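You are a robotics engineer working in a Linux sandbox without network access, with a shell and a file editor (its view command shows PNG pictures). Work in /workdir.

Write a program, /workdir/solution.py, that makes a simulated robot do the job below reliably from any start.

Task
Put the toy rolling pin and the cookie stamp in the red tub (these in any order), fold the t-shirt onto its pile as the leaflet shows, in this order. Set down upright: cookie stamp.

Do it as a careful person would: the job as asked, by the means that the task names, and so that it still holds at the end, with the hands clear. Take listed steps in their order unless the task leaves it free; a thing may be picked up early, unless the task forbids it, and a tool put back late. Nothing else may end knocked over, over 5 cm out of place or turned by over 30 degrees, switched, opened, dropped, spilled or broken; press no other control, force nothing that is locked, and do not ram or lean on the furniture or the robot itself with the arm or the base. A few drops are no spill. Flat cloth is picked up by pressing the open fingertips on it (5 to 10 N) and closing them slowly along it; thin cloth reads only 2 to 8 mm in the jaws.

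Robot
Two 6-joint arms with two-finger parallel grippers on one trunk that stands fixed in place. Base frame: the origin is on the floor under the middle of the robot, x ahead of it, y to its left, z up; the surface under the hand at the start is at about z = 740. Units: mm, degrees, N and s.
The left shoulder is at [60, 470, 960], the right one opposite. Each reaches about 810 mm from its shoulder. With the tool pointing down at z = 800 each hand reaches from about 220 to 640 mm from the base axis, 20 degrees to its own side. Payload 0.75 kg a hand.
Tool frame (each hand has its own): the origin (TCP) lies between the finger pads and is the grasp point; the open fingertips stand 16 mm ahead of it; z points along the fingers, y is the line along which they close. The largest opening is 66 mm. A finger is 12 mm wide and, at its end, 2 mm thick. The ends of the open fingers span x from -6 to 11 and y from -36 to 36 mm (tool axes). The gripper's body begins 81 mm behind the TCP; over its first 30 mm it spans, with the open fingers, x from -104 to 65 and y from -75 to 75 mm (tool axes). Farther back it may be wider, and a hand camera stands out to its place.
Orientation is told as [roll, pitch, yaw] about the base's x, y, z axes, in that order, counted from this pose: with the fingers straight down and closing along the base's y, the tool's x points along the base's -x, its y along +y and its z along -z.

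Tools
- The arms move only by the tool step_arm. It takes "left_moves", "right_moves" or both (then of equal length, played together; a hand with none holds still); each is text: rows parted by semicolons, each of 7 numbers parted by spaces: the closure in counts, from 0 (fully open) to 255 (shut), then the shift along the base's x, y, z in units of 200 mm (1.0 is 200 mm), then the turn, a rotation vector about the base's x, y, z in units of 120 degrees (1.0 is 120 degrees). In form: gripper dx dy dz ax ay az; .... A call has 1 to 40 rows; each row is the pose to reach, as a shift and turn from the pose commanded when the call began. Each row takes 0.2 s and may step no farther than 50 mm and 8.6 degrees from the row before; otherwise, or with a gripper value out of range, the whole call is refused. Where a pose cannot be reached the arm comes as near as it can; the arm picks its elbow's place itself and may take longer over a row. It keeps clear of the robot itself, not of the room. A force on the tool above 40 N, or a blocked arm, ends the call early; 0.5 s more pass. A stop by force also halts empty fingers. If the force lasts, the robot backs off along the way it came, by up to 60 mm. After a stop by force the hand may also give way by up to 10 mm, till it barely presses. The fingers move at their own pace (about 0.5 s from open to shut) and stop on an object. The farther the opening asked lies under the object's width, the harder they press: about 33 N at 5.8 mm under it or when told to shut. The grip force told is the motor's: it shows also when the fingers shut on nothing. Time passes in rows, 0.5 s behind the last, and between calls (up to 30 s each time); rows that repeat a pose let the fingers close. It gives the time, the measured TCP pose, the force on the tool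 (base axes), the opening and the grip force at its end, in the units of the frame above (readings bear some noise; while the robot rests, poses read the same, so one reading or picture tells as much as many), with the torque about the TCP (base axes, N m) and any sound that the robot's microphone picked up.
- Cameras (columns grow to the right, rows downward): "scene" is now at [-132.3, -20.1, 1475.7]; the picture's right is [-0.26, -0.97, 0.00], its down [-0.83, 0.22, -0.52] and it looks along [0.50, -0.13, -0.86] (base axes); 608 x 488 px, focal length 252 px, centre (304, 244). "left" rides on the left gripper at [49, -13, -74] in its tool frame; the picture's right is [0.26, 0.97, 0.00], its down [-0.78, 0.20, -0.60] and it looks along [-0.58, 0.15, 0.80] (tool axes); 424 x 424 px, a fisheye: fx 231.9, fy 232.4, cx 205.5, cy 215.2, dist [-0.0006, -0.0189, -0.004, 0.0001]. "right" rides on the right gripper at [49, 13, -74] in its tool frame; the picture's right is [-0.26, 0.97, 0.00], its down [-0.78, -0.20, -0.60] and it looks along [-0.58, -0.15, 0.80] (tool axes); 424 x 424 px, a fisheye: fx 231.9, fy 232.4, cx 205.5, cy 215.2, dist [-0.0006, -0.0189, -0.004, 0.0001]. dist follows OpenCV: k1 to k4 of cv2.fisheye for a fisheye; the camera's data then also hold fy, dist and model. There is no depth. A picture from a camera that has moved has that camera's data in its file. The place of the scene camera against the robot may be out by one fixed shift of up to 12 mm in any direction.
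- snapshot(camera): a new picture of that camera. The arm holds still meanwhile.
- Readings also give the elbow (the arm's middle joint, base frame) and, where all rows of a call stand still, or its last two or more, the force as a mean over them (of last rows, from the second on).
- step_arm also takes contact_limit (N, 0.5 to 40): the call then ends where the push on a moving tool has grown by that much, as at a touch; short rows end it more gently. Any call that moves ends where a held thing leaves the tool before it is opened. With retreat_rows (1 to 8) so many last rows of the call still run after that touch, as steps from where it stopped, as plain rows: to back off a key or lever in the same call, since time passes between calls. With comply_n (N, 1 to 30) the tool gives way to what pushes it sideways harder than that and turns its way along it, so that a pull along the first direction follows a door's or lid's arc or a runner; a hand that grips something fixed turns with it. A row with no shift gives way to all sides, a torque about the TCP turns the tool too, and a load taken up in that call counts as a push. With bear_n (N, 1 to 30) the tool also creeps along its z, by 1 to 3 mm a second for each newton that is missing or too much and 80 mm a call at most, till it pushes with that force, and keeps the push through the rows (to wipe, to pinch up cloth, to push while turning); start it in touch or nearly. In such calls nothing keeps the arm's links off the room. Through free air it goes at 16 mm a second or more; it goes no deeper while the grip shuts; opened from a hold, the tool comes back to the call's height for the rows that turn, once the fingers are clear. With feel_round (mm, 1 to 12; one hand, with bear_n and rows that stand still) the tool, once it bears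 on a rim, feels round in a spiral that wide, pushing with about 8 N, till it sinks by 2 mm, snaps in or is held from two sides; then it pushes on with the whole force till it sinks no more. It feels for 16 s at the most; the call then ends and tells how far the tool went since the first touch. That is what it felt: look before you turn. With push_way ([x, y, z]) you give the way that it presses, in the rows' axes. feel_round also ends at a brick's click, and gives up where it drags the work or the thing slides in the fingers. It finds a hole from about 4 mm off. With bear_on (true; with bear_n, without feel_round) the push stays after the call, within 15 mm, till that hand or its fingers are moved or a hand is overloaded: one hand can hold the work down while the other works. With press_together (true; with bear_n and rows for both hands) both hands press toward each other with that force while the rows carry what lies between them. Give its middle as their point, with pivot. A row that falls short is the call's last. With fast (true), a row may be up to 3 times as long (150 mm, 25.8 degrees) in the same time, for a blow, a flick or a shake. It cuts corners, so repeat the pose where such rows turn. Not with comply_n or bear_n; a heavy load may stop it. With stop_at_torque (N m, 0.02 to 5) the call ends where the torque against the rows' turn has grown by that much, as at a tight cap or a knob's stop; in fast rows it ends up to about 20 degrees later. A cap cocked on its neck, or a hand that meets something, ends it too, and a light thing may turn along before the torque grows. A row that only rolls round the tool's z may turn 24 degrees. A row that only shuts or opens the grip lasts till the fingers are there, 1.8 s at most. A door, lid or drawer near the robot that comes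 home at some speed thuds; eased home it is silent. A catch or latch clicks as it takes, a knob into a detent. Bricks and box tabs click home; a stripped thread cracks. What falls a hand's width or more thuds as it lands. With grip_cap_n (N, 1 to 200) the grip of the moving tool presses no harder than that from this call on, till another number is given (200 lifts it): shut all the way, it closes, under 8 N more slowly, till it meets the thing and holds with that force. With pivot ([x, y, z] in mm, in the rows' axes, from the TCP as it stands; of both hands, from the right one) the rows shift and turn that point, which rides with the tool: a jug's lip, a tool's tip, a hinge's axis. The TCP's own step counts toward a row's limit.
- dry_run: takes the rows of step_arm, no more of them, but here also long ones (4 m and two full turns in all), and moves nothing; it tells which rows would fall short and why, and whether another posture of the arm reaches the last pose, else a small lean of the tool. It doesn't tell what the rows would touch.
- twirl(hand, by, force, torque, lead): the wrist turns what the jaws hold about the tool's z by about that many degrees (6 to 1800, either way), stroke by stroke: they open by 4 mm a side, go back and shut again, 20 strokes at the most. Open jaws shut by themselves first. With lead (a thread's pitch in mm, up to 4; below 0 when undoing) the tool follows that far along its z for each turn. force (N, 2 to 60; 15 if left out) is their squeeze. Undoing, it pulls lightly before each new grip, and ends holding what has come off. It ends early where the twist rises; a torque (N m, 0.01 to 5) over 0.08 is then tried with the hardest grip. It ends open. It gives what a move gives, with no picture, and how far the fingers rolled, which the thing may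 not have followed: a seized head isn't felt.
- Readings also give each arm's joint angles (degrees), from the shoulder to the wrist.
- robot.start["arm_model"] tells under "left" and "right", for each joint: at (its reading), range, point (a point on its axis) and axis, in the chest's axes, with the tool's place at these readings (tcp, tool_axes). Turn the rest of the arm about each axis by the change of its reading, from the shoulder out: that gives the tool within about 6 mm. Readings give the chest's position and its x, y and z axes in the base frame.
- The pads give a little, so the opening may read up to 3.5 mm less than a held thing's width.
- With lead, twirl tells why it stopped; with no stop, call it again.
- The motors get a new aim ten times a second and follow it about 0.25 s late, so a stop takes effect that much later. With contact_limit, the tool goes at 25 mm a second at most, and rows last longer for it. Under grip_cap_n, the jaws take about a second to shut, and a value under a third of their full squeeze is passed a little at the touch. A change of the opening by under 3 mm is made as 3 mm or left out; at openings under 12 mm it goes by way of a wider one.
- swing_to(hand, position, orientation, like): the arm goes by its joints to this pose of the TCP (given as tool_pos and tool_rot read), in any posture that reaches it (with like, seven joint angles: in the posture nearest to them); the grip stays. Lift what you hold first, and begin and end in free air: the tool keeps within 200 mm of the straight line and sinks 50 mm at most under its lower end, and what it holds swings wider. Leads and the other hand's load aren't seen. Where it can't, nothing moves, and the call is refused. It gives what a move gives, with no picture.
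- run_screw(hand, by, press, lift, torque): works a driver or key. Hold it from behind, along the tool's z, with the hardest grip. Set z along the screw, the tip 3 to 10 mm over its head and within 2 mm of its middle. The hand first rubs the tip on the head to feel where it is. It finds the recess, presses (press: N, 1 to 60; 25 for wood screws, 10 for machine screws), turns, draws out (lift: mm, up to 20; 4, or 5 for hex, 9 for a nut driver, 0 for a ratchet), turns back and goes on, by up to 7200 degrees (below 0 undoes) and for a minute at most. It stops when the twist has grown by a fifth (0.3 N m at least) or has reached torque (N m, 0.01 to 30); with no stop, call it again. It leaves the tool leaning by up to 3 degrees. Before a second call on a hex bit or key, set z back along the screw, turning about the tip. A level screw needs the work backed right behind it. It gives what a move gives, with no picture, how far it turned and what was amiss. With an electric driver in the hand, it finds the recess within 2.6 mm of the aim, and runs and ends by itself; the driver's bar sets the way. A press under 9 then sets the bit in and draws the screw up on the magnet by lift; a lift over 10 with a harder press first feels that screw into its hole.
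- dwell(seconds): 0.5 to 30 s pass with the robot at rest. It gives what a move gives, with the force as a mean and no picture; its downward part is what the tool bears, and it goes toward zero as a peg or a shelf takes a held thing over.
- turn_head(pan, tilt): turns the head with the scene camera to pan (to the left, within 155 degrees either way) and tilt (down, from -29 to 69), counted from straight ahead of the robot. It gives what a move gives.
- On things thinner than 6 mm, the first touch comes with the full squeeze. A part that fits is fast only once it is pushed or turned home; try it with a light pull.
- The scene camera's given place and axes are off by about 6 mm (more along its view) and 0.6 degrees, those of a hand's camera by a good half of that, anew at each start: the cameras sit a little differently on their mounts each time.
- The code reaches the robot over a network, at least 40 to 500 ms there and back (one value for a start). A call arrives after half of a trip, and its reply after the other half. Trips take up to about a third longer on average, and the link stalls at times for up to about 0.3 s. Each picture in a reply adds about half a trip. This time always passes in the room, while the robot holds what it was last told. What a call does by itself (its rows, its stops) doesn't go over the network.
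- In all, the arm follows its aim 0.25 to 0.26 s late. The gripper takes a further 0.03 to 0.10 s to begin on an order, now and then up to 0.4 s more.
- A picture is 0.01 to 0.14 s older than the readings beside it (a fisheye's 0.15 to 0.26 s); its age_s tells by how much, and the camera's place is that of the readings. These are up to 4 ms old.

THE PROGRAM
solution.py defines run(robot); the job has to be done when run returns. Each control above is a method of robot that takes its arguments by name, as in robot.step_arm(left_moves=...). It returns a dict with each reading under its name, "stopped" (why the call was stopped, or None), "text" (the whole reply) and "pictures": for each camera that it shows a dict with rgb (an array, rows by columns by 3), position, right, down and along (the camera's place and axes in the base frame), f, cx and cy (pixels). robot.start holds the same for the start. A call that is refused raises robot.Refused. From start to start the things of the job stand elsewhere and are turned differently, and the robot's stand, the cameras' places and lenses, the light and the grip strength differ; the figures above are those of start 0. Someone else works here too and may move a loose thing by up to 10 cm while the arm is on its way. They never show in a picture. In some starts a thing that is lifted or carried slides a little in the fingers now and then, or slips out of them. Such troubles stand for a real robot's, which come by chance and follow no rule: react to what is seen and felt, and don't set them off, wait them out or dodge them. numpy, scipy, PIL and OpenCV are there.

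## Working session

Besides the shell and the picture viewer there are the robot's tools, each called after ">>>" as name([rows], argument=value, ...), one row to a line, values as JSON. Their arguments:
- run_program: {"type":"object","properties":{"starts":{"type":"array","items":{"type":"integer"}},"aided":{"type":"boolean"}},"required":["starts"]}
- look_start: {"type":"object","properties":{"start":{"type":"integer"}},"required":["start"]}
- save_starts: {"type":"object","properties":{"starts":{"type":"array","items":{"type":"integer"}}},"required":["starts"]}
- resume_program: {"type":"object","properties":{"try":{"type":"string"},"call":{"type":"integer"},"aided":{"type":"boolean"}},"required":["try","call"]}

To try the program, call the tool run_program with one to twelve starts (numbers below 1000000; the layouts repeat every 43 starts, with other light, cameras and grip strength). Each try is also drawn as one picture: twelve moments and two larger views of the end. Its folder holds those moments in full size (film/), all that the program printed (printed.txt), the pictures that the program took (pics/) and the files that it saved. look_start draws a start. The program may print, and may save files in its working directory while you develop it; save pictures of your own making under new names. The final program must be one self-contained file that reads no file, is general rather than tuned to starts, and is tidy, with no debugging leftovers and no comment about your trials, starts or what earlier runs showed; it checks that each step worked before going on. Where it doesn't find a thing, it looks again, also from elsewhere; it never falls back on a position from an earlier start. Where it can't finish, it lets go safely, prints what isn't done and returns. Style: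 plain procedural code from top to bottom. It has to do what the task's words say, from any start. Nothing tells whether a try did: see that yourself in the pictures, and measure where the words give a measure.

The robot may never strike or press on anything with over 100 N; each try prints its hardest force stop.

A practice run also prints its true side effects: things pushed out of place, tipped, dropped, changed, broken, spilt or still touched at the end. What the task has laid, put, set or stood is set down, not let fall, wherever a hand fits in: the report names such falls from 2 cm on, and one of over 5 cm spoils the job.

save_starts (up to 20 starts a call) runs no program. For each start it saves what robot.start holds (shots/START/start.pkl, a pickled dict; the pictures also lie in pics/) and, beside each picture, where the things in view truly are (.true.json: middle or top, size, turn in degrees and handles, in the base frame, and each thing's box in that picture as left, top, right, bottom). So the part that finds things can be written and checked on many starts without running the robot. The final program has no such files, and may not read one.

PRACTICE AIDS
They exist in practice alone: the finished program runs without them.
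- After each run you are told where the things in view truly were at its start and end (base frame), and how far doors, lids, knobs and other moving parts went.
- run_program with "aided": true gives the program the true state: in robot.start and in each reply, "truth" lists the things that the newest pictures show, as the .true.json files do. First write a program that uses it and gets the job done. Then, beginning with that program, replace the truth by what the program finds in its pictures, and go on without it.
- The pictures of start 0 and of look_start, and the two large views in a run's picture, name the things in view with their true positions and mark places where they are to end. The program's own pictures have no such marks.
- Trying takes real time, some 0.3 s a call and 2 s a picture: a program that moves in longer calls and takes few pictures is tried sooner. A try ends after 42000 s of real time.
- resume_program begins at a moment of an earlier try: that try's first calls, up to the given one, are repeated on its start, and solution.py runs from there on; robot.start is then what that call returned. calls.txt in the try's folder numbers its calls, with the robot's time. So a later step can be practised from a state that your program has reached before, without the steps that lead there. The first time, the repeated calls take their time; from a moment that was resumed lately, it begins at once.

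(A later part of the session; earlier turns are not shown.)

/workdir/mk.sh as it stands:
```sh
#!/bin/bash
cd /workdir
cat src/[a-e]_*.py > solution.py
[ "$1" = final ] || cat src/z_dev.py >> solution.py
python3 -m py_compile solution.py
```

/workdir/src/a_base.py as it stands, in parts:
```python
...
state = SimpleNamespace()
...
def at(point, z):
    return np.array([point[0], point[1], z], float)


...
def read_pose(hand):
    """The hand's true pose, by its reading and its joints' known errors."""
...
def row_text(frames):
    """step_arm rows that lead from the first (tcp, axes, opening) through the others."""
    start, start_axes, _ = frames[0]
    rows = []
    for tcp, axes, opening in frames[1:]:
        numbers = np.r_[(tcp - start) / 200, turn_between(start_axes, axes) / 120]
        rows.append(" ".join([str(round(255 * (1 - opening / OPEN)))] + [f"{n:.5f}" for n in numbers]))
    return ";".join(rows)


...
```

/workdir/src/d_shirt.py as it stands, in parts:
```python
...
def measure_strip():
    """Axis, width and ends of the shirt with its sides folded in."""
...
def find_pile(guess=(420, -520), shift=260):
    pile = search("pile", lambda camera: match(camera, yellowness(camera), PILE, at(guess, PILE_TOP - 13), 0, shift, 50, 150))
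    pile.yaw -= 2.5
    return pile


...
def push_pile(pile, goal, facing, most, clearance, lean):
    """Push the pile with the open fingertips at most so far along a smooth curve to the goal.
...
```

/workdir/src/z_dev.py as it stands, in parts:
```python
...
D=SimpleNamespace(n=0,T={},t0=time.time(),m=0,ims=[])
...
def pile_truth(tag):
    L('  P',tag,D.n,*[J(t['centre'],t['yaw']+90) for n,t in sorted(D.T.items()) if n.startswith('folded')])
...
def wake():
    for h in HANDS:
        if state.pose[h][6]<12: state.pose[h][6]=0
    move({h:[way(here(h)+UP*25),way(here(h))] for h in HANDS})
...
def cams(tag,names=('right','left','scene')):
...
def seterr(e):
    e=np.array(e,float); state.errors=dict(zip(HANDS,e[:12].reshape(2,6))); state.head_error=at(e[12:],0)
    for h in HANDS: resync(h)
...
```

View /workdir/v/a.png

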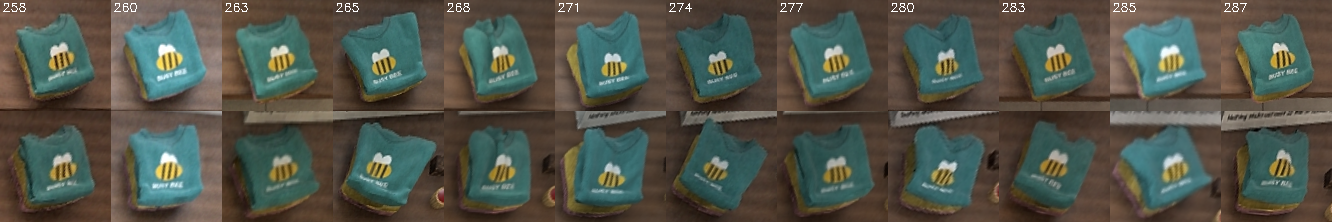

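```bash
cd /workdir && grep -n "def grade" -A28 src/z_dev.py; grep -n "def run" -A30 src/z_dev.py; for s in 258 260 265 285; do tail -1 runs/107_start$s/calls.txt | cut -c1-100; done; grep -n -i "stop" runs/107_start285/calls.txt | cut -c1-260
```

```text
68:def grade(pile):
69-    o=trace_shirt(look('scene'),PILE_TOP+14).points; q=(o-pile.place)@turn(pile.yaw*UP); st=[q[abs(q[:,0]-u)<12,1] for u in(-70,-25,25,65)]
70-    L('  G',J('u',[q[:,0].min(),q[:,0].max()],'l',[s.max() if len(s) else 0 for s in st],'r',[s.min() if len(s) else 0 for s in st]))
71-    y,t=D.T.get('folded yellow t-shirt'),D.T.get('teal t-shirt')
72-    if y: f=lambda p:((np.array(p)-y['centre'])@turn((y['yaw']+90)*UP))[...,:2]; L('  G',J('cor',f(t['corners']),'hem',f(t['own_corners'][:2]),'neck',f(t['neck']),'top',t['top_z']))
73-def after(name,f,before=None):
74-    g=globals()[name]
75-    def wrapper(*a,**k):
76-        if before: before(*a)
77-        r=g(*a,**k); f(r,*a); return r
78-    globals()[name]=wrapper
79-after('calibrate',lambda r:L('  E',ERR()))
80-after('fold_sides_in',lambda r,t:view('1',yaw=90))
81-after('fetch_pile',lambda r,*a:(pile_truth('work'),L('  B',D.n,ERR())),lambda *a:pile_truth('home'))
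82-after('fold_onto_pile',lambda r,s,p:(view('4',795),grade(p)))
83-after('return_pile',lambda r,*a:pile_truth('back'))
84-after('held_widths',lambda r:r is None or note('held',0,*r))
85-after('measure_strip',lambda r:note('folded',r.yaw,r.width,span(r.far-r.near)))
86-after('push_pile',lambda r,p,g,f,*a:note('push',f,p.place,p.yaw,'to',r.place,r.yaw,'goal',g.place,g.yaw))
87-def again(e):
88-    seterr(e); wake(); PL=find_pile((380,-260),80); fold_onto_pile(measure_strip(),PL)
89-real_run=run
90-def ALL(): real_run(state.robot)
91-def wake():
92-    for h in HANDS:
93-        if state.pose[h][6]<12: state.pose[h][6]=0
94-    move({h:[way(here(h)+UP*25),way(here(h))] for h in HANDS})
95-def run(robot):
96-    begin(Logged(robot)); L(os.getcwd())
95:def run(robot):
96-    begin(Logged(robot)); L(os.getcwd())
97-    for n in 'scene','left','right':
98-        if n not in state.gains: state.gains[n]=colour_gains(robot.snapshot(camera=n)['pictures'][n]['rgb'])
99-    for f in sorted(os.listdir('/workdir/q')):
100-        try: os.rename('/workdir/q/'+f,'/workdir/q_'+f); code=open('/workdir/q_'+f).read(); os.remove('/workdir/q_'+f); break
101-        except OSError: pass
102-    else: code=open('/workdir/default_job.txt').read()
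103-    L('JOB',code)
104-    try: exec(code,globals())
105-    except Trouble as e: L('TROUBLE',e); print('TROUBLE',e)
106-    except Exception: L('TROUBLE',traceback.format_exc()); print(traceback.format_exc()[-400:])
107-def links(h,s):
108-    p,R=tool_frame(s); (az,e1,_),r=arm_angles(h,p,R); e1=np.radians(e1)
109-    return [SHOULDER[h],SHOULDER[h]+306*(np.cos(e1)*unit(az)+np.sin(e1)*UP),p-200*R[:,2],p-90*R[:,2]]
110-def apart(l,r):
111-    t=np.linspace(0,1,16)[:,None]; A,B=links('left',l),links('right',r)
112-    return np.array([[np.linalg.norm((A[i]+t*(A[i+1]-A[i]))[:,None]-(B[j]+t*(B[j+1]-B[j])),axis=2).min() for j in range(3)] for i in range(3)])
113-def cams(tag,names=('right','left','scene')):
114-    ims=[]
115-    for n in names:
116-        c=look(n); im=c['rgb'][...,::-1]
117-        if n=='scene':
118-            u,v=[int(x) for x in pixels(c,here('right')-90*UP)]; im=cv2.resize(np.pad(im,((70,70),(70,70),(0,0)))[v:v+140,u:u+140],(300,300),interpolation=cv2.INTER_CUBIC)
119-        else: im=cv2.resize(im[::-1,::-1],(300,300),interpolation=cv2.INTER_AREA)
120-        ims.append(im)
121-    cv2.imwrite(f'cam_{tag}.png',np.vstack(ims))
122-def plan(tag,c=None,z=748):
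123-    c=c or look('scene'); im=np.stack([plan_view(c,np.ascontiguousarray(c['rgb'][...,k]),at((500,-70),z),150,1.8) for k in(2,1,0)],-1)[::-1,::-1][:,50:251].copy(); cv2.imwrite(f'view_{tag}.png',im)
124-def profile(pile,tag='5',side=90):
125-    n=unit(pile.yaw+side); go('right',at(pile.place-170*n,900),pile.yaw+side,10*n,66,step=48); go('right',at(pile.place-150*n,800),None,46*n); c=look('right')
134 271.0 s snapshot
133 262.0 s snapshot
131 254.1 s snapshot
160 341.1 s snapshot
```

View /workdir/runs/107_start285/film.png

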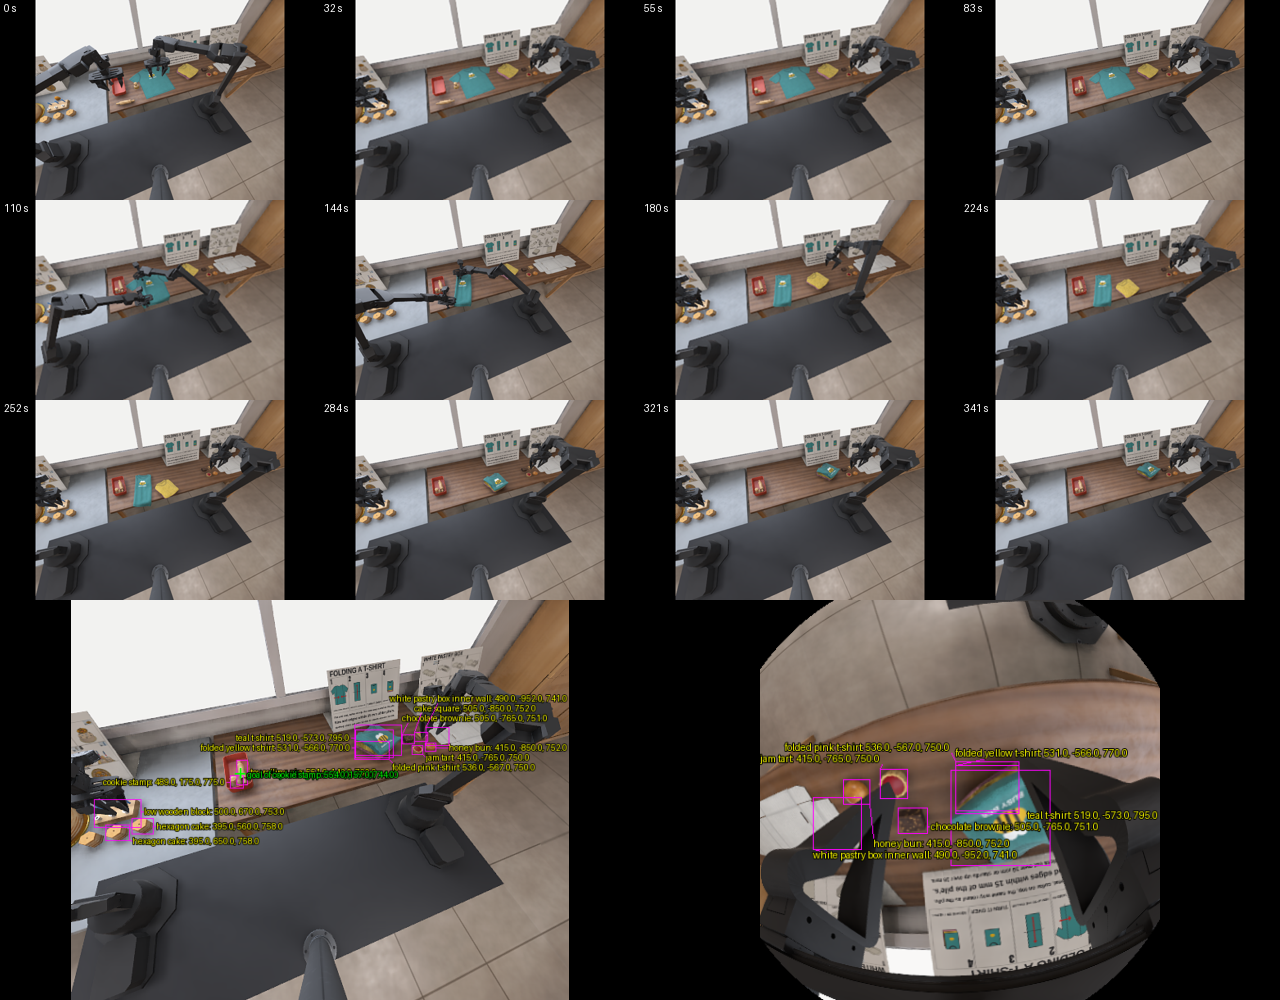

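```bash
cd /workdir && ./mk.sh && for i in 1 2 3 4; do echo "wake(); view('4',795); y=D.T['folded yellow t-shirt']; grade(SimpleNamespace(place=np.array(y['centre']),yaw=y['yaw']+90))" > q/$i; done; ls q; ls runs/107_start285; sed -n 1,170p runs/107_start285/calls.txt | cut -c1-60 | awk '{printf "%s|", $0}' | sed 's/step_arm/S/g; s/snapshot/p/g' | cut -c1-3000
```

```text
1
2
3
4
calls.txt
film
film.png
pics
printed.txt
solution.py
1 2.9 s S|2 3.1 s p|3 6.6 s S|4 6.7 s p|5 10.1 s S|6 10.2 s p|7 13.6 s S|8 16.8 s S|9 16.9 s p|10 20.7 s S|11 20.8 s p|12 24.3 s S|13 26.0 s S|14 26.1 s p|15 29.2 s S|16 29.2 s p|17 32.0 s S|18 32.1 s p|19 35.8 s S|20 35.9 s p|21 37.3 s S|22 38.7 s S|23 40.1 s S|24 41.9 s S|25 41.9 s p|26 43.5 s S|27 44.7 s S|28 46.4 s S|29 48.8 s S|30 48.9 s p|31 52.0 s S|32 52.0 s p|33 54.8 s S|34 54.9 s p|35 58.8 s S|36 58.9 s p|37 60.4 s S|38 62.0 s S|39 65.6 s S|40 65.6 s p|41 67.8 s S|42 67.8 s p|43 68.0 s p|44 70.0 s S|45 71.2 s S|46 74.2 s S|47 76.8 s S|48 76.8 s p|49 79.9 s S|50 80.0 s p|51 82.8 s S|52 82.9 s p|53 87.0 s S|54 87.0 s p|55 88.8 s S|56 90.8 s S|57 94.6 s S|58 94.6 s p|59 98.2 s S|60 98.3 s p|61 99.8 s S|62 101.9 s S|63 103.3 s S|64 103.4 s p|65 107.3 s S|66 107.3 s p|67 109.5 s S|68 111.7 s S|69 116.1 s S|70 121.7 s S|71 121.8 s p|72 127.7 s S|73 133.2 s S|74 133.2 s p|75 139.1 s S|76 144.4 s S|77 144.5 s p|78 146.9 s S|79 150.9 s S|80 151.0 s p|81 151.2 s p|82 155.4 s S|83 156.7 s S|84 158.9 s S|85 160.3 s S|86 165.1 s S|87 168.9 s S|88 168.9 s p|89 173.3 s S|90 174.7 s S|91 179.5 s S|92 183.3 s S|93 183.4 s p|94 187.5 s S|95 188.9 s S|96 193.7 s S|97 197.3 s S|98 197.4 s p|99 201.5 s S|100 202.9 s S|101 206.9 s S|102 210.4 s S|103 210.5 s p|104 214.7 s S|105 216.0 s S|106 220.1 s S|107 223.7 s S|108 223.7 s p|109 227.9 s S|110 229.2 s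 S|111 230.0 s S|112 234.0 s S|113 237.6 s S|114 237.7 s p|115 241.8 s S|116 243.2 s S|117 244.0 s S|118 248.0 s S|119 251.6 s S|120 251.6 s p|121 251.9 s p|122 255.6 s S|123 255.6 s p|124 255.8 s p|125 257.7 s S|126 259.9 s S|127 265.0 s S|128 267.4 s S|129 271.1 s S|130 271.2 s p|131 274.5 s S|132 275.8 s S|133 281.0 s S|134 284.0 s S|135 284.1 s p|136 287.2 s S|137 288.6 s S|138 293.8 s S|139 296.6 s S|140 296.7 s p|141 299.8 s S|142 301.2 s S|143 306.4 s S|144 309.0 s S|145 309.1 s p|146 312.0 s S|147 313.4 s S|148 318.1 s S|149 320.7 s S|150 320.8 s p|151 323.7 s S|152 325.1 s S|153 326.7 s S|154 329.7 s S|155 329.8 s p|156 332.7 s S|157 334.1 s S|158 338.5 s S|159 341.1 s S|160 341.1 s p|
```

>>> resume_program(try="107_start258", call=134, aided=true)

```text
start 258: the program ran to its end; ended at 278 s after 9 calls; force stops 0; side effects: none; picture: runs/108_start258/film.png
truly, at the start (base frame, mm): toy rolling pin middle [337.0, 117.0, 756.0], turned -70.0 degrees; kid tub top [505.0, 110.0, 744.0], turned -90.0 degrees; cookie stamp middle [446.0, -34.0, 771.0], turned -109.0 degrees; teal t-shirt middle [505.0, -240.0, 742.0], its own corners (two of the hem, then the upper outer ends) [[287.0, -107.0, 742.0], [314.0, -407.0, 743.0], [626.0, -460.0, 743.0], [586.0, -1.0, 743.0]], the middle of its top edge [684.0, -224.0, 742.0], 100% lying open; folded yellow t-shirt middle [425.0, -575.0, 770.0], turned -74.0 degrees; folded pink t-shirt middle [429.0, -565.0, 750.0], turned -77.0 degrees; red tub middle [505.0, 110.0, 762.0], turned -90.0 degrees
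truly, at the end (base frame, mm): toy rolling pin middle [508.0, 92.0, 760.0], turned 4.0 degrees; kid tub top [507.0, 103.0, 744.0], turned -91.0 degrees; cookie stamp middle [441.0, 118.0, 775.0], turned -100.0 degrees; teal t-shirt middle [415.0, -563.0, 797.0], its own corners (two of the hem, then the upper outer ends) [[483.0, -518.0, 785.0], [500.0, -573.0, 784.0], [452.0, -541.0, 796.0], [468.0, -614.0, 806.0]], the middle of its top edge [506.0, -546.0, 782.0], 25% lying open; hexagon cake middle [345.0, 510.0, 758.0], turned -90.0 degrees; folded yellow t-shirt middle [429.0, -564.0, 770.0], turned -79.0 degrees; folded pink t-shirt middle [433.0, -564.0, 750.0], turned -79.0 degrees; hexagon cake middle [345.0, 600.0, 758.0], turned -90.0 degrees; jam tart middle [365.0, -815.0, 750.0], turned -90.0 degrees; low wooden block middle [450.0, 620.0, 753.0], turned -90.0 degrees; chocolate brownie middle [455.0, -815.0, 751.0], turned -95.0 degrees; honey bun middle [365.0, -900.0, 752.0], turned -90.0 degrees; cake square middle [455.0, -900.0, 752.0], turned -86.0 degrees
truly, parts that move: white pastry box inner wall turns from 90 (shut) to 0 (open) degrees: 0 at the start, 0 to 0 on the way, 0 at the end; white pastry box wall top turns from 90 (shut) to 0 (open) degrees: -0 at the start, -0 to -0 on the way, -0 at the end
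```

>>> resume_program(try="107_start260", call=133, aided=true)

```text
start 260: the program ran to its end; ended at 269 s after 9 calls; force stops 0; side effects: none; picture: runs/109_start260/film.png
truly, at the start (base frame, mm): toy rolling pin middle [322.0, 210.0, 756.0], turned -102.0 degrees; kid tub top [505.0, 210.0, 744.0], turned -90.0 degrees; cookie stamp middle [468.0, 77.0, 771.0], turned -90.0 degrees; teal t-shirt middle [505.0, -140.0, 742.0], its own corners (two of the hem, then the upper outer ends) [[287.0, -7.0, 742.0], [314.0, -307.0, 743.0], [626.0, -360.0, 743.0], [586.0, 99.0, 743.0]], the middle of its top edge [684.0, -124.0, 742.0], 100% lying open; red tub middle [505.0, 210.0, 762.0], turned -90.0 degrees; hexagon cake middle [345.0, 610.0, 758.0], turned -90.0 degrees; birthday candle middle [474.0, 670.0, 775.0], turned -90.0 degrees; folded yellow t-shirt middle [426.0, -462.0, 770.0], turned -85.0 degrees; folded pink t-shirt middle [431.0, -455.0, 750.0], turned -87.0 degrees
truly, at the end (base frame, mm): toy rolling pin middle [500.0, 187.0, 760.0], turned 6.0 degrees; kid tub top [505.0, 202.0, 744.0], turned -90.0 degrees; cookie stamp middle [441.0, 219.0, 775.0], turned -77.0 degrees; teal t-shirt middle [401.0, -454.0, 796.0], its own corners (two of the hem, then the upper outer ends) [[451.0, -420.0, 789.0], [479.0, -498.0, 787.0], [420.0, -416.0, 796.0], [456.0, -501.0, 804.0]], the middle of its top edge [501.0, -445.0, 782.0], 27% lying open; jam tart middle [365.0, -715.0, 750.0], turned -90.0 degrees; hexagon cake middle [345.0, 610.0, 758.0], turned -90.0 degrees; folded yellow t-shirt middle [419.0, -456.0, 770.0], turned -85.0 degrees; chocolate brownie middle [455.0, -715.0, 751.0], turned -95.0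 degrees; honey bun middle [365.0, -800.0, 752.0], turned -90.0 degrees; folded pink t-shirt middle [425.0, -456.0, 750.0], turned -86.0 degrees; cake square middle [455.0, -800.0, 752.0], turned -86.0 degrees; hexagon cake middle [345.0, 700.0, 758.0], turned -90.0 degrees; birthday candle middle [474.0, 720.0, 775.0], turned -90.0 degrees; low wooden block middle [450.0, 720.0, 753.0], turned -90.0 degrees; red tub middle [505.0, 202.0, 762.0], turned -90.0 degrees; white pastry box inner wall middle [440.0, -902.0, 741.0], turned to 0.0 degrees (shut 90.0, open 0.0)
truly, parts that move: white pastry box inner wall turns from 90 (shut) to 0 (open) degrees: 0 at the start, 0 to 0 on the way, 0 at the end; white pastry box right front ear turns from 90 (shut) to 0 (open) degrees: -0 at the start, -0 to -0 on the way, -0 at the end; white pastry box wall top turns from 90 (shut) to 0 (open) degrees: -0 at the start, -0 to -0 on the way, -0 at the end; white pastry box front wall turns from 90 (shut) to 0 (open) degrees: -0 at the start, -0 to -0 on the way, -0 at the end
```

>>> resume_program(try="107_start265", call=131, aided=true)

```text
start 265: the program ran to its end; ended at 260 s after 9 calls; force stops 0; side effects: none; picture: runs/110_start265/film.png
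truly, at the start (base frame, mm): toy rolling pin middle [317.0, 130.0, 756.0], turned -86.0 degrees; kid tub top [505.0, 210.0, 744.0], turned -90.0 degrees; cookie stamp middle [448.0, 100.0, 771.0], turned -117.0 degrees; teal t-shirt middle [505.0, -140.0, 742.0], its own corners (two of the hem, then the upper outer ends) [[287.0, -7.0, 742.0], [314.0, -307.0, 743.0], [626.0, -360.0, 743.0], [586.0, 99.0, 743.0]], the middle of its top edge [684.0, -124.0, 742.0], 100% lying open; red tub middle [505.0, 210.0, 762.0], turned -90.0 degrees
truly, at the end (base frame, mm): toy rolling pin middle [491.0, 185.0, 760.0], turned 6.0 degrees; kid tub top [506.0, 201.0, 744.0], turned -91.0 degrees; cookie stamp middle [444.0, 222.0, 775.0], turned -108.0 degrees; teal t-shirt middle [420.0, -531.0, 796.0], its own corners (two of the hem, then the upper outer ends) [[505.0, -556.0, 786.0], [472.0, -609.0, 793.0], [471.0, -565.0, 803.0], [453.0, -591.0, 807.0]], the middle of its top edge [514.0, -550.0, 789.0], 28% lying open; folded yellow t-shirt middle [425.0, -535.0, 770.0], turned -113.0 degrees; jam tart middle [365.0, -715.0, 750.0], turned -90.0 degrees; folded pink t-shirt middle [426.0, -541.0, 750.0], turned -113.0 degrees; hexagon cake middle [345.0, 610.0, 758.0], turned -90.0 degrees; chocolate brownie middle [455.0, -715.0, 751.0], turned -95.0 degrees; honey bun middle [365.0, -800.0, 752.0], turned -90.0 degrees; cake square middle [455.0, -800.0, 752.0], turned -86.0 degrees; hexagon cake middle [345.0, 700.0, 758.0], turned -90.0 degrees; birthday candle middle [474.0, 720.0, 775.0], turned -90.0 degrees; red tub middle [506.0, 201.0, 762.0], turned -91.0 degrees; low wooden block middle [450.0, 720.0, 753.0], turned -90.0 degrees; white pastry box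 inner wall middle [440.0, -902.0, 741.0], turned to 0.0 degrees (shut 90.0, open 0.0)
truly, parts that move: white pastry box inner wall turns from 90 (shut) to 0 (open) degrees: 0 at the start, 0 to 0 on the way, 0 at the end; white pastry box right front ear turns from 90 (shut) to 0 (open) degrees: -0 at the start, -0 to -0 on the way, -0 at the end; white pastry box wall top turns from 90 (shut) to 0 (open) degrees: -0 at the start, -0 to -0 on the way, -0 at the end; white pastry box front wall turns from 90 (shut) to 0 (open) degrees: -0 at the start, -0 to -0 on the way, -0 at the end
```

>>> resume_program(try="107_start285", call=160, aided=true)

```text
start 285: the program ran to its end; ended at 348 s after 9 calls; force stops 1, the hardest at 46 N; side effects: none; picture: runs/111_start285/film.png
truly, at the start (base frame, mm): toy rolling pin middle [357.0, 127.0, 756.0], turned -95.0 degrees; kid tub top [555.0, 160.0, 744.0], turned -90.0 degrees; cookie stamp middle [508.0, 2.0, 771.0], turned -89.0 degrees; teal t-shirt middle [555.0, -190.0, 742.0], its own corners (two of the hem, then the upper outer ends) [[337.0, -57.0, 742.0], [364.0, -357.0, 743.0], [676.0, -410.0, 743.0], [636.0, 49.0, 743.0]], the middle of its top edge [734.0, -174.0, 742.0], 100% lying open; red tub middle [555.0, 160.0, 762.0], turned -90.0 degrees
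truly, at the end (base frame, mm): toy rolling pin middle [551.0, 142.0, 760.0], turned 5.0 degrees; kid tub top [554.0, 157.0, 744.0], turned -89.0 degrees; cookie stamp middle [489.0, 175.0, 775.0], turned -76.0 degrees; teal t-shirt middle [519.0, -573.0, 795.0], its own corners (two of the hem, then the upper outer ends) [[587.0, -531.0, 788.0], [598.0, -551.0, 790.0], [539.0, -563.0, 785.0], [590.0, -571.0, 798.0]], the middle of its top edge [609.0, -546.0, 784.0], 27% lying open; hexagon cake middle [395.0, 560.0, 758.0], turned -90.0 degrees; jam tart middle [415.0, -765.0, 750.0], turned -90.0 degrees; folded yellow t-shirt middle [531.0, -566.0, 770.0], turned -63.0 degrees; hexagon cake middle [395.0, 650.0, 758.0], turned -90.0 degrees; folded pink t-shirt middle [536.0, -567.0, 750.0], turned -62.0 degrees; chocolate brownie middle [505.0, -765.0, 751.0], turned -95.0 degrees; honey bun middle [415.0, -850.0, 752.0], turned -90.0 degrees; low wooden block middle [500.0, 670.0, 753.0], turned -90.0 degrees; cake square middle [505.0, -850.0, 752.0], turned -86.0 degrees
truly, parts that move: white pastry box inner wall turns from 90 (shut) to 0 (open) degrees: 0 at the start, 0 to 0 on the way, 0 at the end; white pastry box wall top turns from 90 (shut) to 0 (open) degrees: -0 at the start, -0 to -0 on the way, -0 at the end; white pastry box left front ear turns from 90 (shut) to 0 (open) degrees: -0 at the start, -0 to -0 on the way, -0 at the end
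```

```bash
cd /workdir && grep -E "^  G" log.txt | tail -8; ls q
```

```text
(no output)
```

```bash
cd /workdir && ls q; ls runs/108_start258; grep -n "def L" -A4 src/z_dev.py; for r in 108 109 110 111; do grep -hE "  G|TROUBLE" runs/${r}_*/*.txt | cut -c1-250; done
```

```text
calls.txt
film
film.png
log.txt
pics
printed.txt
solution.py
view_4.png
5:def L(*a):
6-    with open('log.txt','a') as f: print(*a,file=f)
7-def I(x):
8-    if isinstance(x,dict): return {k[0]:I(v) for k,v in x.items()}
9-    if isinstance(x,str): return x
  G u [-103,89] l [99,95,98,96] r [-78,-74,-72,-68]
  G cor [[-88,82],[-96,-71],[90,-61],[82,85]] hem [[62,35],[68,-22]] neck [79,3] top 819
  G u [-96,107] l [68,67,66,74] r [-102,-101,-102,-103]
  G cor [[-100,76],[-98,-65],[84,-71],[81,86]] hem [[35,33],[56,-47]] neck [83,4] top 822
  G u [-101,100] l [79,81,94,98] r [-85,-87,-94,-101]
  G cor [[-88,-77],[65,-86],[84,96],[-84,84]] hem [[82,12],[72,-50]] neck [88,21] top 825
  G u [-106,85] l [106,98,99,105] r [-71,-72,-76,-76]
  G cor [[-92,80],[-101,-74],[69,-92],[78,86]] hem [[66,6],[67,-17]] neck [79,-18] top 817
```

```bash
cd /workdir && sed -n 1,67p src/z_dev.py | cut -c1-260; python3 oc.py 107_start285
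```

```text
# ================================================================ development harness
import os, time, traceback
def L(*a):
    with open('log.txt','a') as f: print(*a,file=f)
def I(x):
    if isinstance(x,dict): return {k[0]:I(v) for k,v in x.items()}
    if isinstance(x,str): return x
    return np.round(np.asarray(x,float)).astype(int).tolist()
def J(*a): return ' '.join(str(I(x)) for x in a).replace(', ',',').replace("'",'')
def note(*a): L('  N',J(*a))
D=SimpleNamespace(n=0,T={},t0=time.time(),m=0,ims=[])
def caller():
    return '<'.join([f.name for f in traceback.extract_stack()[::-1] if f.name not in ('caller','step_arm','play','move','go','<module>','run','<lambda>','match','snapshot','look','wrapper','real_run') and 'solution' in f.filename or f.filename=='<string>' and
class Logged:
    def __init__(s,r): s.r=r; s.start=r.start; s.Refused=r.Refused
    def keep(s,r):
        D.n+=1
        for t in r.get('truth',[]): D.T[t['name']]=t
        return r
    def snapshot(s,**k): return s.keep(s.r.snapshot(**k))
    def turn_head(s,**k): L('head',k); return s.keep(s.r.turn_head(**k))
    def step_arm(s,**k):
        r=s.keep(s.r.step_arm(**k)); old=state.reply; state.reply=r
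        for h in HANDS:
            if h+'_moves' in k: L(f"#{D.n} {r['time_s']:.0f} [{time.time()-D.t0:.0f}] {caller()} {h[0]}",J(state.pose[h][:6],'e',read_pose(h)[:3]-here(h),'F',r[h+'_wrist_force']),'w',gap(h),J('q',r[h+'_joint angles']),'!! '+r['stopped'] if r['stopped'] else ''
        for l in r['text'].split('\n'):
            if l and not any(l.startswith(k) for k in ('time_s','left_','right_','chest','head','right joints','left joints','stopped','stops so')): L('  !>',l)
        return r
_match=match
def match(camera,image,shape,place,yaw,shift,twist,radius,blur=4):
    m=_match(camera,image,shape,place,yaw,shift,twist,radius,blur); D.m+=1
    L(f'  M{D.m} #{D.n}',caller(),J(m.place,m.yaw,'d',(m.place-place)[:2]),'fit %.2f'%m.fit)
    g=radius*1.15/100; im=np.stack([plan_view(camera,np.ascontiguousarray(camera['rgb'][...,c]),m.place,100,g) for c in(2,1,0)],-1)
    k=silhouette(camera,shape,m.place,m.yaw,100,g); im[plan_view(camera,camera['clear'],m.place,100,g)<.5]//=2; im[cv2.dilate(k,np.ones((3,3)))>k]=(255,0,255); im[98:103,100]=im[100,98:103]=255; im=im[::-1,::-1].copy()
    cv2.putText(im,f'M{D.m} {m.fit:.2f}',(2,12),0,.45,(0,255,255),1); D.ims.append(im)
    ims=D.ims+[im*0]*(-len(D.ims)%9); cv2.imwrite('matches.png',np.vstack([np.hstack(ims[i:i+9]) for i in range(0,len(ims),9)]))
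    return m
def joints(h,s):
    p,R=tool_frame(s); w=p-200*R[:,2]-SHOULDER[h]; az=heading(w); (_,e1,_),r=arm_angles(h,p,R); e1=np.radians(e1)
    f=w-306*(np.cos(e1)*unit(az)+np.sin(e1)*UP); f/=np.linalg.norm(f)
    n=unit(az+90); m=np.cross(f,R[:,2]); q6=np.degrees(np.arctan2(np.linalg.norm(m),f@R[:,2])); m/=np.linalg.norm(m)
    q5=np.degrees(np.arctan2(np.cross(n,m)@f,n@m)); q7=np.degrees(np.arctan2(np.cross(m,R[:,1])@R[:,2],m@R[:,1]))
    return az,78.8-np.degrees(e1),q5,q6,q7,r
_play=play
def play(poses,*a):
    for h,ps in poses.items():
        q=np.array([joints(h,s) for s in ps]); bad=(np.abs(q[:,4])>168)|(q[:,3]<10)|(q[:,3]>122)|(q[:,5]<130)|(np.abs(q[:,2])>100)
        if bad.any(): L('  ! wrist',caller(),h,J(q[bad.argmax()],ps[bad.argmax()]))
        sl=[slack(h,s) for s in ps]
        if min(sl)<-4: L('  ! short',caller(),h,J(min(sl),ps[np.argmin(sl)]))
    n=len(ps); ds=[apart(*[poses[h][i] if h in poses else state.pose[h] for h in HANDS]) for i in range(n)]; i=np.argmin([d.min() for d in ds])
    if ds[i].min()<160: L('  ! near',caller(),i,n,J(ds[i].min(),np.unravel_index(ds[i].argmin(),(3,3))))
    return _play(poses,*a)
def shirt_truth(tag):
    t=D.T.get('teal t-shirt',{}); L('  T',tag,D.n,J(*[x for k in('top_z','corners','own_corners','neck') if k in t for x in(k[:3],t[k])]))
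def view(tag,z=742,yaw=15):
    park('left','right'); o=trace_shirt(look('scene'),z+3).points; p=at((o.min(0)+o.max(0))/2,z)
    go('right',at(p+25*unit(yaw),z+270),yaw,-6*unit(yaw),66,step=48); c=look('right'); shirt_truth(tag)
    im=np.stack([plan_view(c,np.ascontiguousarray(c['rgb'][...,k]),p+6*UP,240,1.) for k in(2,1,0)],-1)[::-1,::-1][(20 if tag=='1' else 95):(461 if tag=='1' else 386),95:386].copy()
    im[20::50,::5]=255; im[::5,45::50]=255; cv2.imwrite(f'view_{tag}.png',im); park('right')
def side_view(tag):
    c=look('scene'); u,v=[int(x) for x in pixels(c,here('right')-90*UP)]; im=np.pad(c['rgb'][...,::-1],((60,60),(60,60),(0,0)))[v:v+120,u:u+120]
    cv2.imwrite(f'view_{tag}.png',cv2.resize(im,None,fx=2.5,fy=2.5,interpolation=cv2.INTER_CUBIC))
def pile_truth(tag):
    L('  P',tag,D.n,*[J(t['centre'],t['yaw']+90) for n,t in sorted(D.T.items()) if n.startswith('folded')])
107_start285 [-0.67,0.64,-0.01,0.35,-0.14,-0.29,-1.29,0.51,-0.73,5.2,1.79,-2.45,5.44,-10.51] [ 3.  6. 12.]
```

```bash
cd /workdir && grep -n "def seterr" -A4 src/z_dev.py; cat > q/1 <<'E'
seterr([-0.67,0.64,-0.01,0.35,-0.14,-0.29,-1.29,0.51,-0.73,5.2,1.79,-2.45,5.44,-10.51]); wake()
s=measure_strip(); p=find_pile()
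beside = s.outlines[0][np.abs(s.outlines[0][:, 0] - 405) < 50]
goal = SimpleNamespace(place=at((376, beside[:, 1].min() - 112), p.place[2]), yaw=17)
_fd=feel_down
def feel_down(h):
    r=_fd(h); cams('f%d'%D.n); return r
push_pile(p,goal,90,110,15,15)
E
```

```text
134:def seterr(e):
135-    e=np.array(e,float); state.errors=dict(zip(HANDS,e[:12].reshape(2,6))); state.head_error=at(e[12:],0)
136-    for h in HANDS: resync(h)
137-def packet(pile): return (shirt_outlines(PACKET_TOP)[0] - pile.place) * (1, 1, 0) @ turn(pile.yaw * UP)
138-def tuck_test(e,place=None,yaw=None):
```

>>> resume_program(try="107_start285", call=79, aided=true)

```text
start 285: the program ran to its end; ended at 164 s after 13 calls; force stops 0; side effects: kid pile was pushed out of place; picture: runs/112_start285/film.png
truly, at the start (base frame, mm): toy rolling pin middle [357.0, 127.0, 756.0], turned -95.0 degrees; kid tub top [555.0, 160.0, 744.0], turned -90.0 degrees; cookie stamp middle [508.0, 2.0, 771.0], turned -89.0 degrees; teal t-shirt middle [555.0, -190.0, 742.0], its own corners (two of the hem, then the upper outer ends) [[337.0, -57.0, 742.0], [364.0, -357.0, 743.0], [676.0, -410.0, 743.0], [636.0, 49.0, 743.0]], the middle of its top edge [734.0, -174.0, 742.0], 100% lying open; red tub middle [555.0, 160.0, 762.0], turned -90.0 degrees
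truly, at the end (base frame, mm): toy rolling pin middle [551.0, 142.0, 760.0], turned 5.0 degrees; kid tub top [554.0, 157.0, 744.0], turned -89.0 degrees; cookie stamp middle [489.0, 175.0, 775.0], turned -76.0 degrees; teal t-shirt middle [471.0, -56.0, 746.0], its own corners (two of the hem, then the upper outer ends) [[296.0, 8.0, 724.0], [300.0, -30.0, 707.0], [570.0, -30.0, 741.0], [564.0, -141.0, 751.0]], the middle of its top edge [639.0, -102.0, 742.0], 51% lying open; folded yellow t-shirt middle [481.0, -493.0, 770.0], turned -62.0 degrees; folded pink t-shirt middle [488.0, -494.0, 750.0], turned -65.0 degrees; chocolate brownie middle [505.0, -765.0, 751.0], turned -95.0 degrees; jam tart middle [415.0, -765.0, 750.0], turned -90.0 degrees; t-shirt leaflet middle [788.0, -603.0, 873.0], turned -90.0 degrees; hexagon cake middle [395.0, 560.0, 758.0], turned -90.0 degrees; cake square middle [505.0, -850.0, 752.0], turned -86.0 degrees; honey bun middle [415.0, -850.0, 752.0], turned -90.0 degrees; hexagon cake middle [395.0, 650.0, 758.0], turned -90.0 degrees; white pastry box inner wall middle [490.0, -952.0, 741.0], turned to 0.0 degrees (shut 90.0, open 0.0); low wooden block middle [500.0, 670.0, 753.0], turned -90.0 degrees; white pastry box front wall middle [490.0, -1007.0, 741.0], turned to -0.0 degrees (shut 90.0, open 0.0)
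truly, parts that move: white pastry box inner wall turns from 90 (shut) to 0 (open) degrees: 0 at the start, 0 to 0 on the way, 0 at the end; white pastry box wall top turns from 90 (shut) to 0 (open) degrees: -0 at the start, -0 to -0 on the way, -0 at the end; white pastry box front wall turns from 90 (shut) to 0 (open) degrees: -0 at the start, -0 to -0 on the way, -0 at the end; white pastry box right front ear turns from 90 (shut) to 0 (open) degrees: -0 at the start, -0 to -0 on the way, -0 at the end
```

```bash
cd /workdir && ls runs/112*; cut -c1-220 runs/112*/log.txt | tail -22
```

```text
calls.txt
cam_f6.png
film
film.png
log.txt
matches.png
pics
printed.txt
solution.py
/workdir/runs/112_start285
JOB seterr([-0.67,0.64,-0.01,0.35,-0.14,-0.29,-1.29,0.51,-0.73,5.2,1.79,-2.45,5.44,-10.51]); wake()
s=measure_strip(); p=find_pile()
beside = s.outlines[0][np.abs(s.outlines[0][:, 0] - 405) < 50]
goal = SimpleNamespace(place=at((376, beside[:, 1].min() - 112), p.place[2]), yaw=17)
_fd=feel_down
def feel_down(h):
    r=_fd(h); cams('f%d'%D.n); return r
push_pile(p,goal,90,110,15,15)

#1 152 [498] wake l [300,440,982,0,1,0] e [1,1,6] F [1,-1,3] w 26.1 q [7,-21,0,122,0,78,7] 
#1 152 [498] wake r [302,-620,983,0,0,0] e [2,-1,0] F [1,0,3] w 25.5 q [-30,-11,0,115,-6,76,-29] 
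#2 153 [499] park<search l [300,440,980,0,0,0] e [0,1,-1] F [1,0,4] w 26.1 q [6,-20,0,124,0,77,7] 
#2 153 [499] park<search r [300,-620,980,0,0,0] e [1,0,-4] F [4,-1,3] w 25.5 q [-30,-11,0,117,-6,75,-29] 
  N folded -15 161 383
  M1 #4 search<find_pile [538,-576,768] 29 d [118,-56] fit 0.90
#5 158 [503] push_pile r [593,-666,793,116,-2,12] e [1,0,3] F [-14,6,0] w 66.1 q [-22,62,0,37,4,86,-138] 
#6 159 [504] feel_down<feel_down r [593,-666,748,116,-2,12] e [-1,0,6] F [5,-3,12] w 66.1 q [-22,65,0,39,4,81,-139] 
#10 164 [510] push_pile r [533,-583,863,113,-6,14] e [1,-1,0] F [-2,1,-3] w 66.1 q [-17,38,0,70,6,81,-132] 
  N push 90 [538,-576,768] 26 to [478,-484,768] 23 goal [376,-256,768] 17
```

View /workdir/runs/112_start285/cam_f6.png

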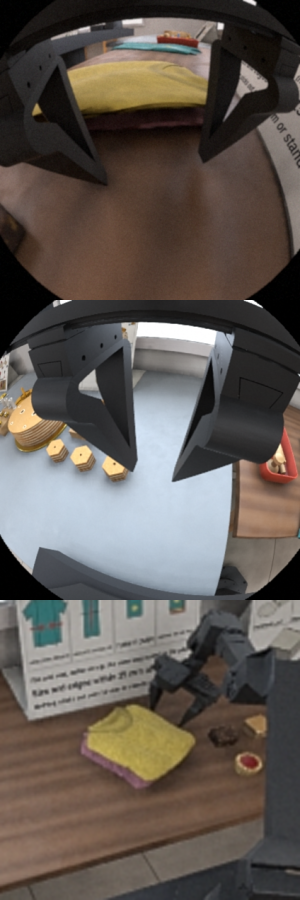

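```bash
cd /workdir && cat > q/1 <<'E'
seterr([-0.67,0.64,-0.01,0.35,-0.14,-0.29,-1.29,0.51,-0.73,5.2,1.79,-2.45,5.44,-10.51])
L(state.reply['text']); L(J(read_pose('right'))); cams('s',('right','scene')); pile_truth('x')
E
```

```text
(no output)
```

>>> resume_program(try="107_start285", call=153, aided=true)

```text
start 285: the program ran to its end; ended at 327 s after 5 calls; force stops 1, the hardest at 46 N; side effects: none; picture: runs/113_start285/film.png
truly, at the start (base frame, mm): toy rolling pin middle [357.0, 127.0, 756.0], turned -95.0 degrees; kid tub top [555.0, 160.0, 744.0], turned -90.0 degrees; cookie stamp middle [508.0, 2.0, 771.0], turned -89.0 degrees; teal t-shirt middle [555.0, -190.0, 742.0], its own corners (two of the hem, then the upper outer ends) [[337.0, -57.0, 742.0], [364.0, -357.0, 743.0], [676.0, -410.0, 743.0], [636.0, 49.0, 743.0]], the middle of its top edge [734.0, -174.0, 742.0], 100% lying open; red tub middle [555.0, 160.0, 762.0], turned -90.0 degrees
truly, at the end (base frame, mm): toy rolling pin middle [551.0, 142.0, 760.0], turned 5.0 degrees; kid tub top [554.0, 157.0, 744.0], turned -89.0 degrees; cookie stamp middle [489.0, 175.0, 775.0], turned -76.0 degrees; teal t-shirt middle [507.0, -562.0, 795.0], its own corners (two of the hem, then the upper outer ends) [[570.0, -512.0, 788.0], [583.0, -530.0, 790.0], [526.0, -549.0, 785.0], [578.0, -551.0, 799.0]], the middle of its top edge [594.0, -524.0, 784.0], 27% lying open; folded yellow t-shirt middle [519.0, -554.0, 770.0], turned -55.0 degrees; folded pink t-shirt middle [524.0, -559.0, 750.0], turned -55.0 degrees; hexagon cake middle [395.0, 560.0, 758.0], turned -90.0 degrees; jam tart middle [415.0, -765.0, 750.0], turned -90.0 degrees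; chocolate brownie middle [505.0, -765.0, 751.0], turned -95.0 degrees; hexagon cake middle [395.0, 650.0, 758.0], turned -90.0 degrees; t-shirt leaflet middle [788.0, -603.0, 873.0], turned -90.0 degrees; low wooden block middle [500.0, 670.0, 753.0], turned -90.0 degrees; cake square middle [505.0, -850.0, 752.0], turned -86.0 degrees
truly, parts that move: white pastry box inner wall turns from 90 (shut) to 0 (open) degrees: 0 at the start, 0 to 0 on the way, 0 at the end; white pastry box wall top turns from 90 (shut) to 0 (open) degrees: -0 at the start, -0 to -0 on the way, -0 at the end; white pastry box left front ear turns from 90 (shut) to 0 (open) degrees: -0 at the start, -0 to -0 on the way, -0 at the end; white pastry box front wall turns from 90 (shut) to 0 (open) degrees: -0 at the start, -0 to -0 on the way, -0 at the end
```

```bash
cd /workdir && ls runs/113*; cut -c1-260 runs/113*/log.txt | grep -v "^left" | tail -22
```

```text
calls.txt
cam_s.png
film
film.png
log.txt
pics
printed.txt
solution.py
/workdir/runs/113_start285
JOB seterr([-0.67,0.64,-0.01,0.35,-0.14,-0.29,-1.29,0.51,-0.73,5.2,1.79,-2.45,5.44,-10.51])
L(state.reply['text']); L(J(read_pose('right'))); cams('s',('right','scene')); pile_truth('x')

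time_s: 326.7
right_tool_pos: [454.2, -443.7, 762.6]
right_tool_rot: [1.3, -30.6, -53.1]
right_wrist_force: [-1.7, 2.6, 8.4]
right_torque: [-0.16, 0.45, -0.26]
right_gripper_width: 66.1
right_grip_force: 0.1
right_joint angles: [17.6, 28.7, 0.0, 121.4, -60.7, 32.8, 123.4]
right_elbow: [247.1, -410.9, 1195.0]
right joints allow a turn about the tool's z of: [50.0, -300.0]
chest position: [-0.4, 0.4, 960.0]
chest axes: [[1.0, 0.0, 0.0003], [0.0, 1.0, -0.0002], [-0.0003, 0.0002, 1.0]]
head pan, tilt: [-18.6, 59.2]
stops so far: 1, the hardest at 46 N
stopped in row 5 (right hand): the force on the tool passed its limit at 46 N (the readings are from after the stop); the commanded pose is now the measured one
[455,-459,752,-57,17,-24,66]
  P x 2 [524,-559,750] 35 [519,-554,770] 35
```

View /workdir/runs/113_start285/cam_s.png

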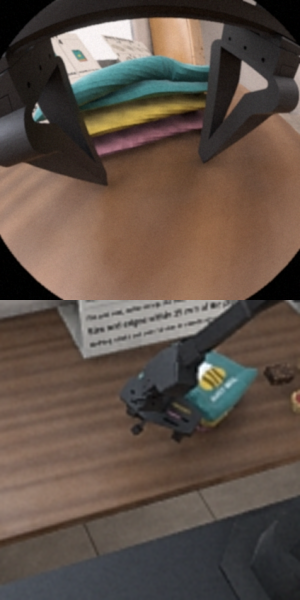

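```bash
cd /workdir && ls q; ./mk.sh final && cp -r src src_final && grep -c harness solution.py; awk 'length>128' solution.py | wc -l; cmp solution.py runs/107_start258/solution.py && echo same-as-107
```

```text
0
0
same-as-107
```

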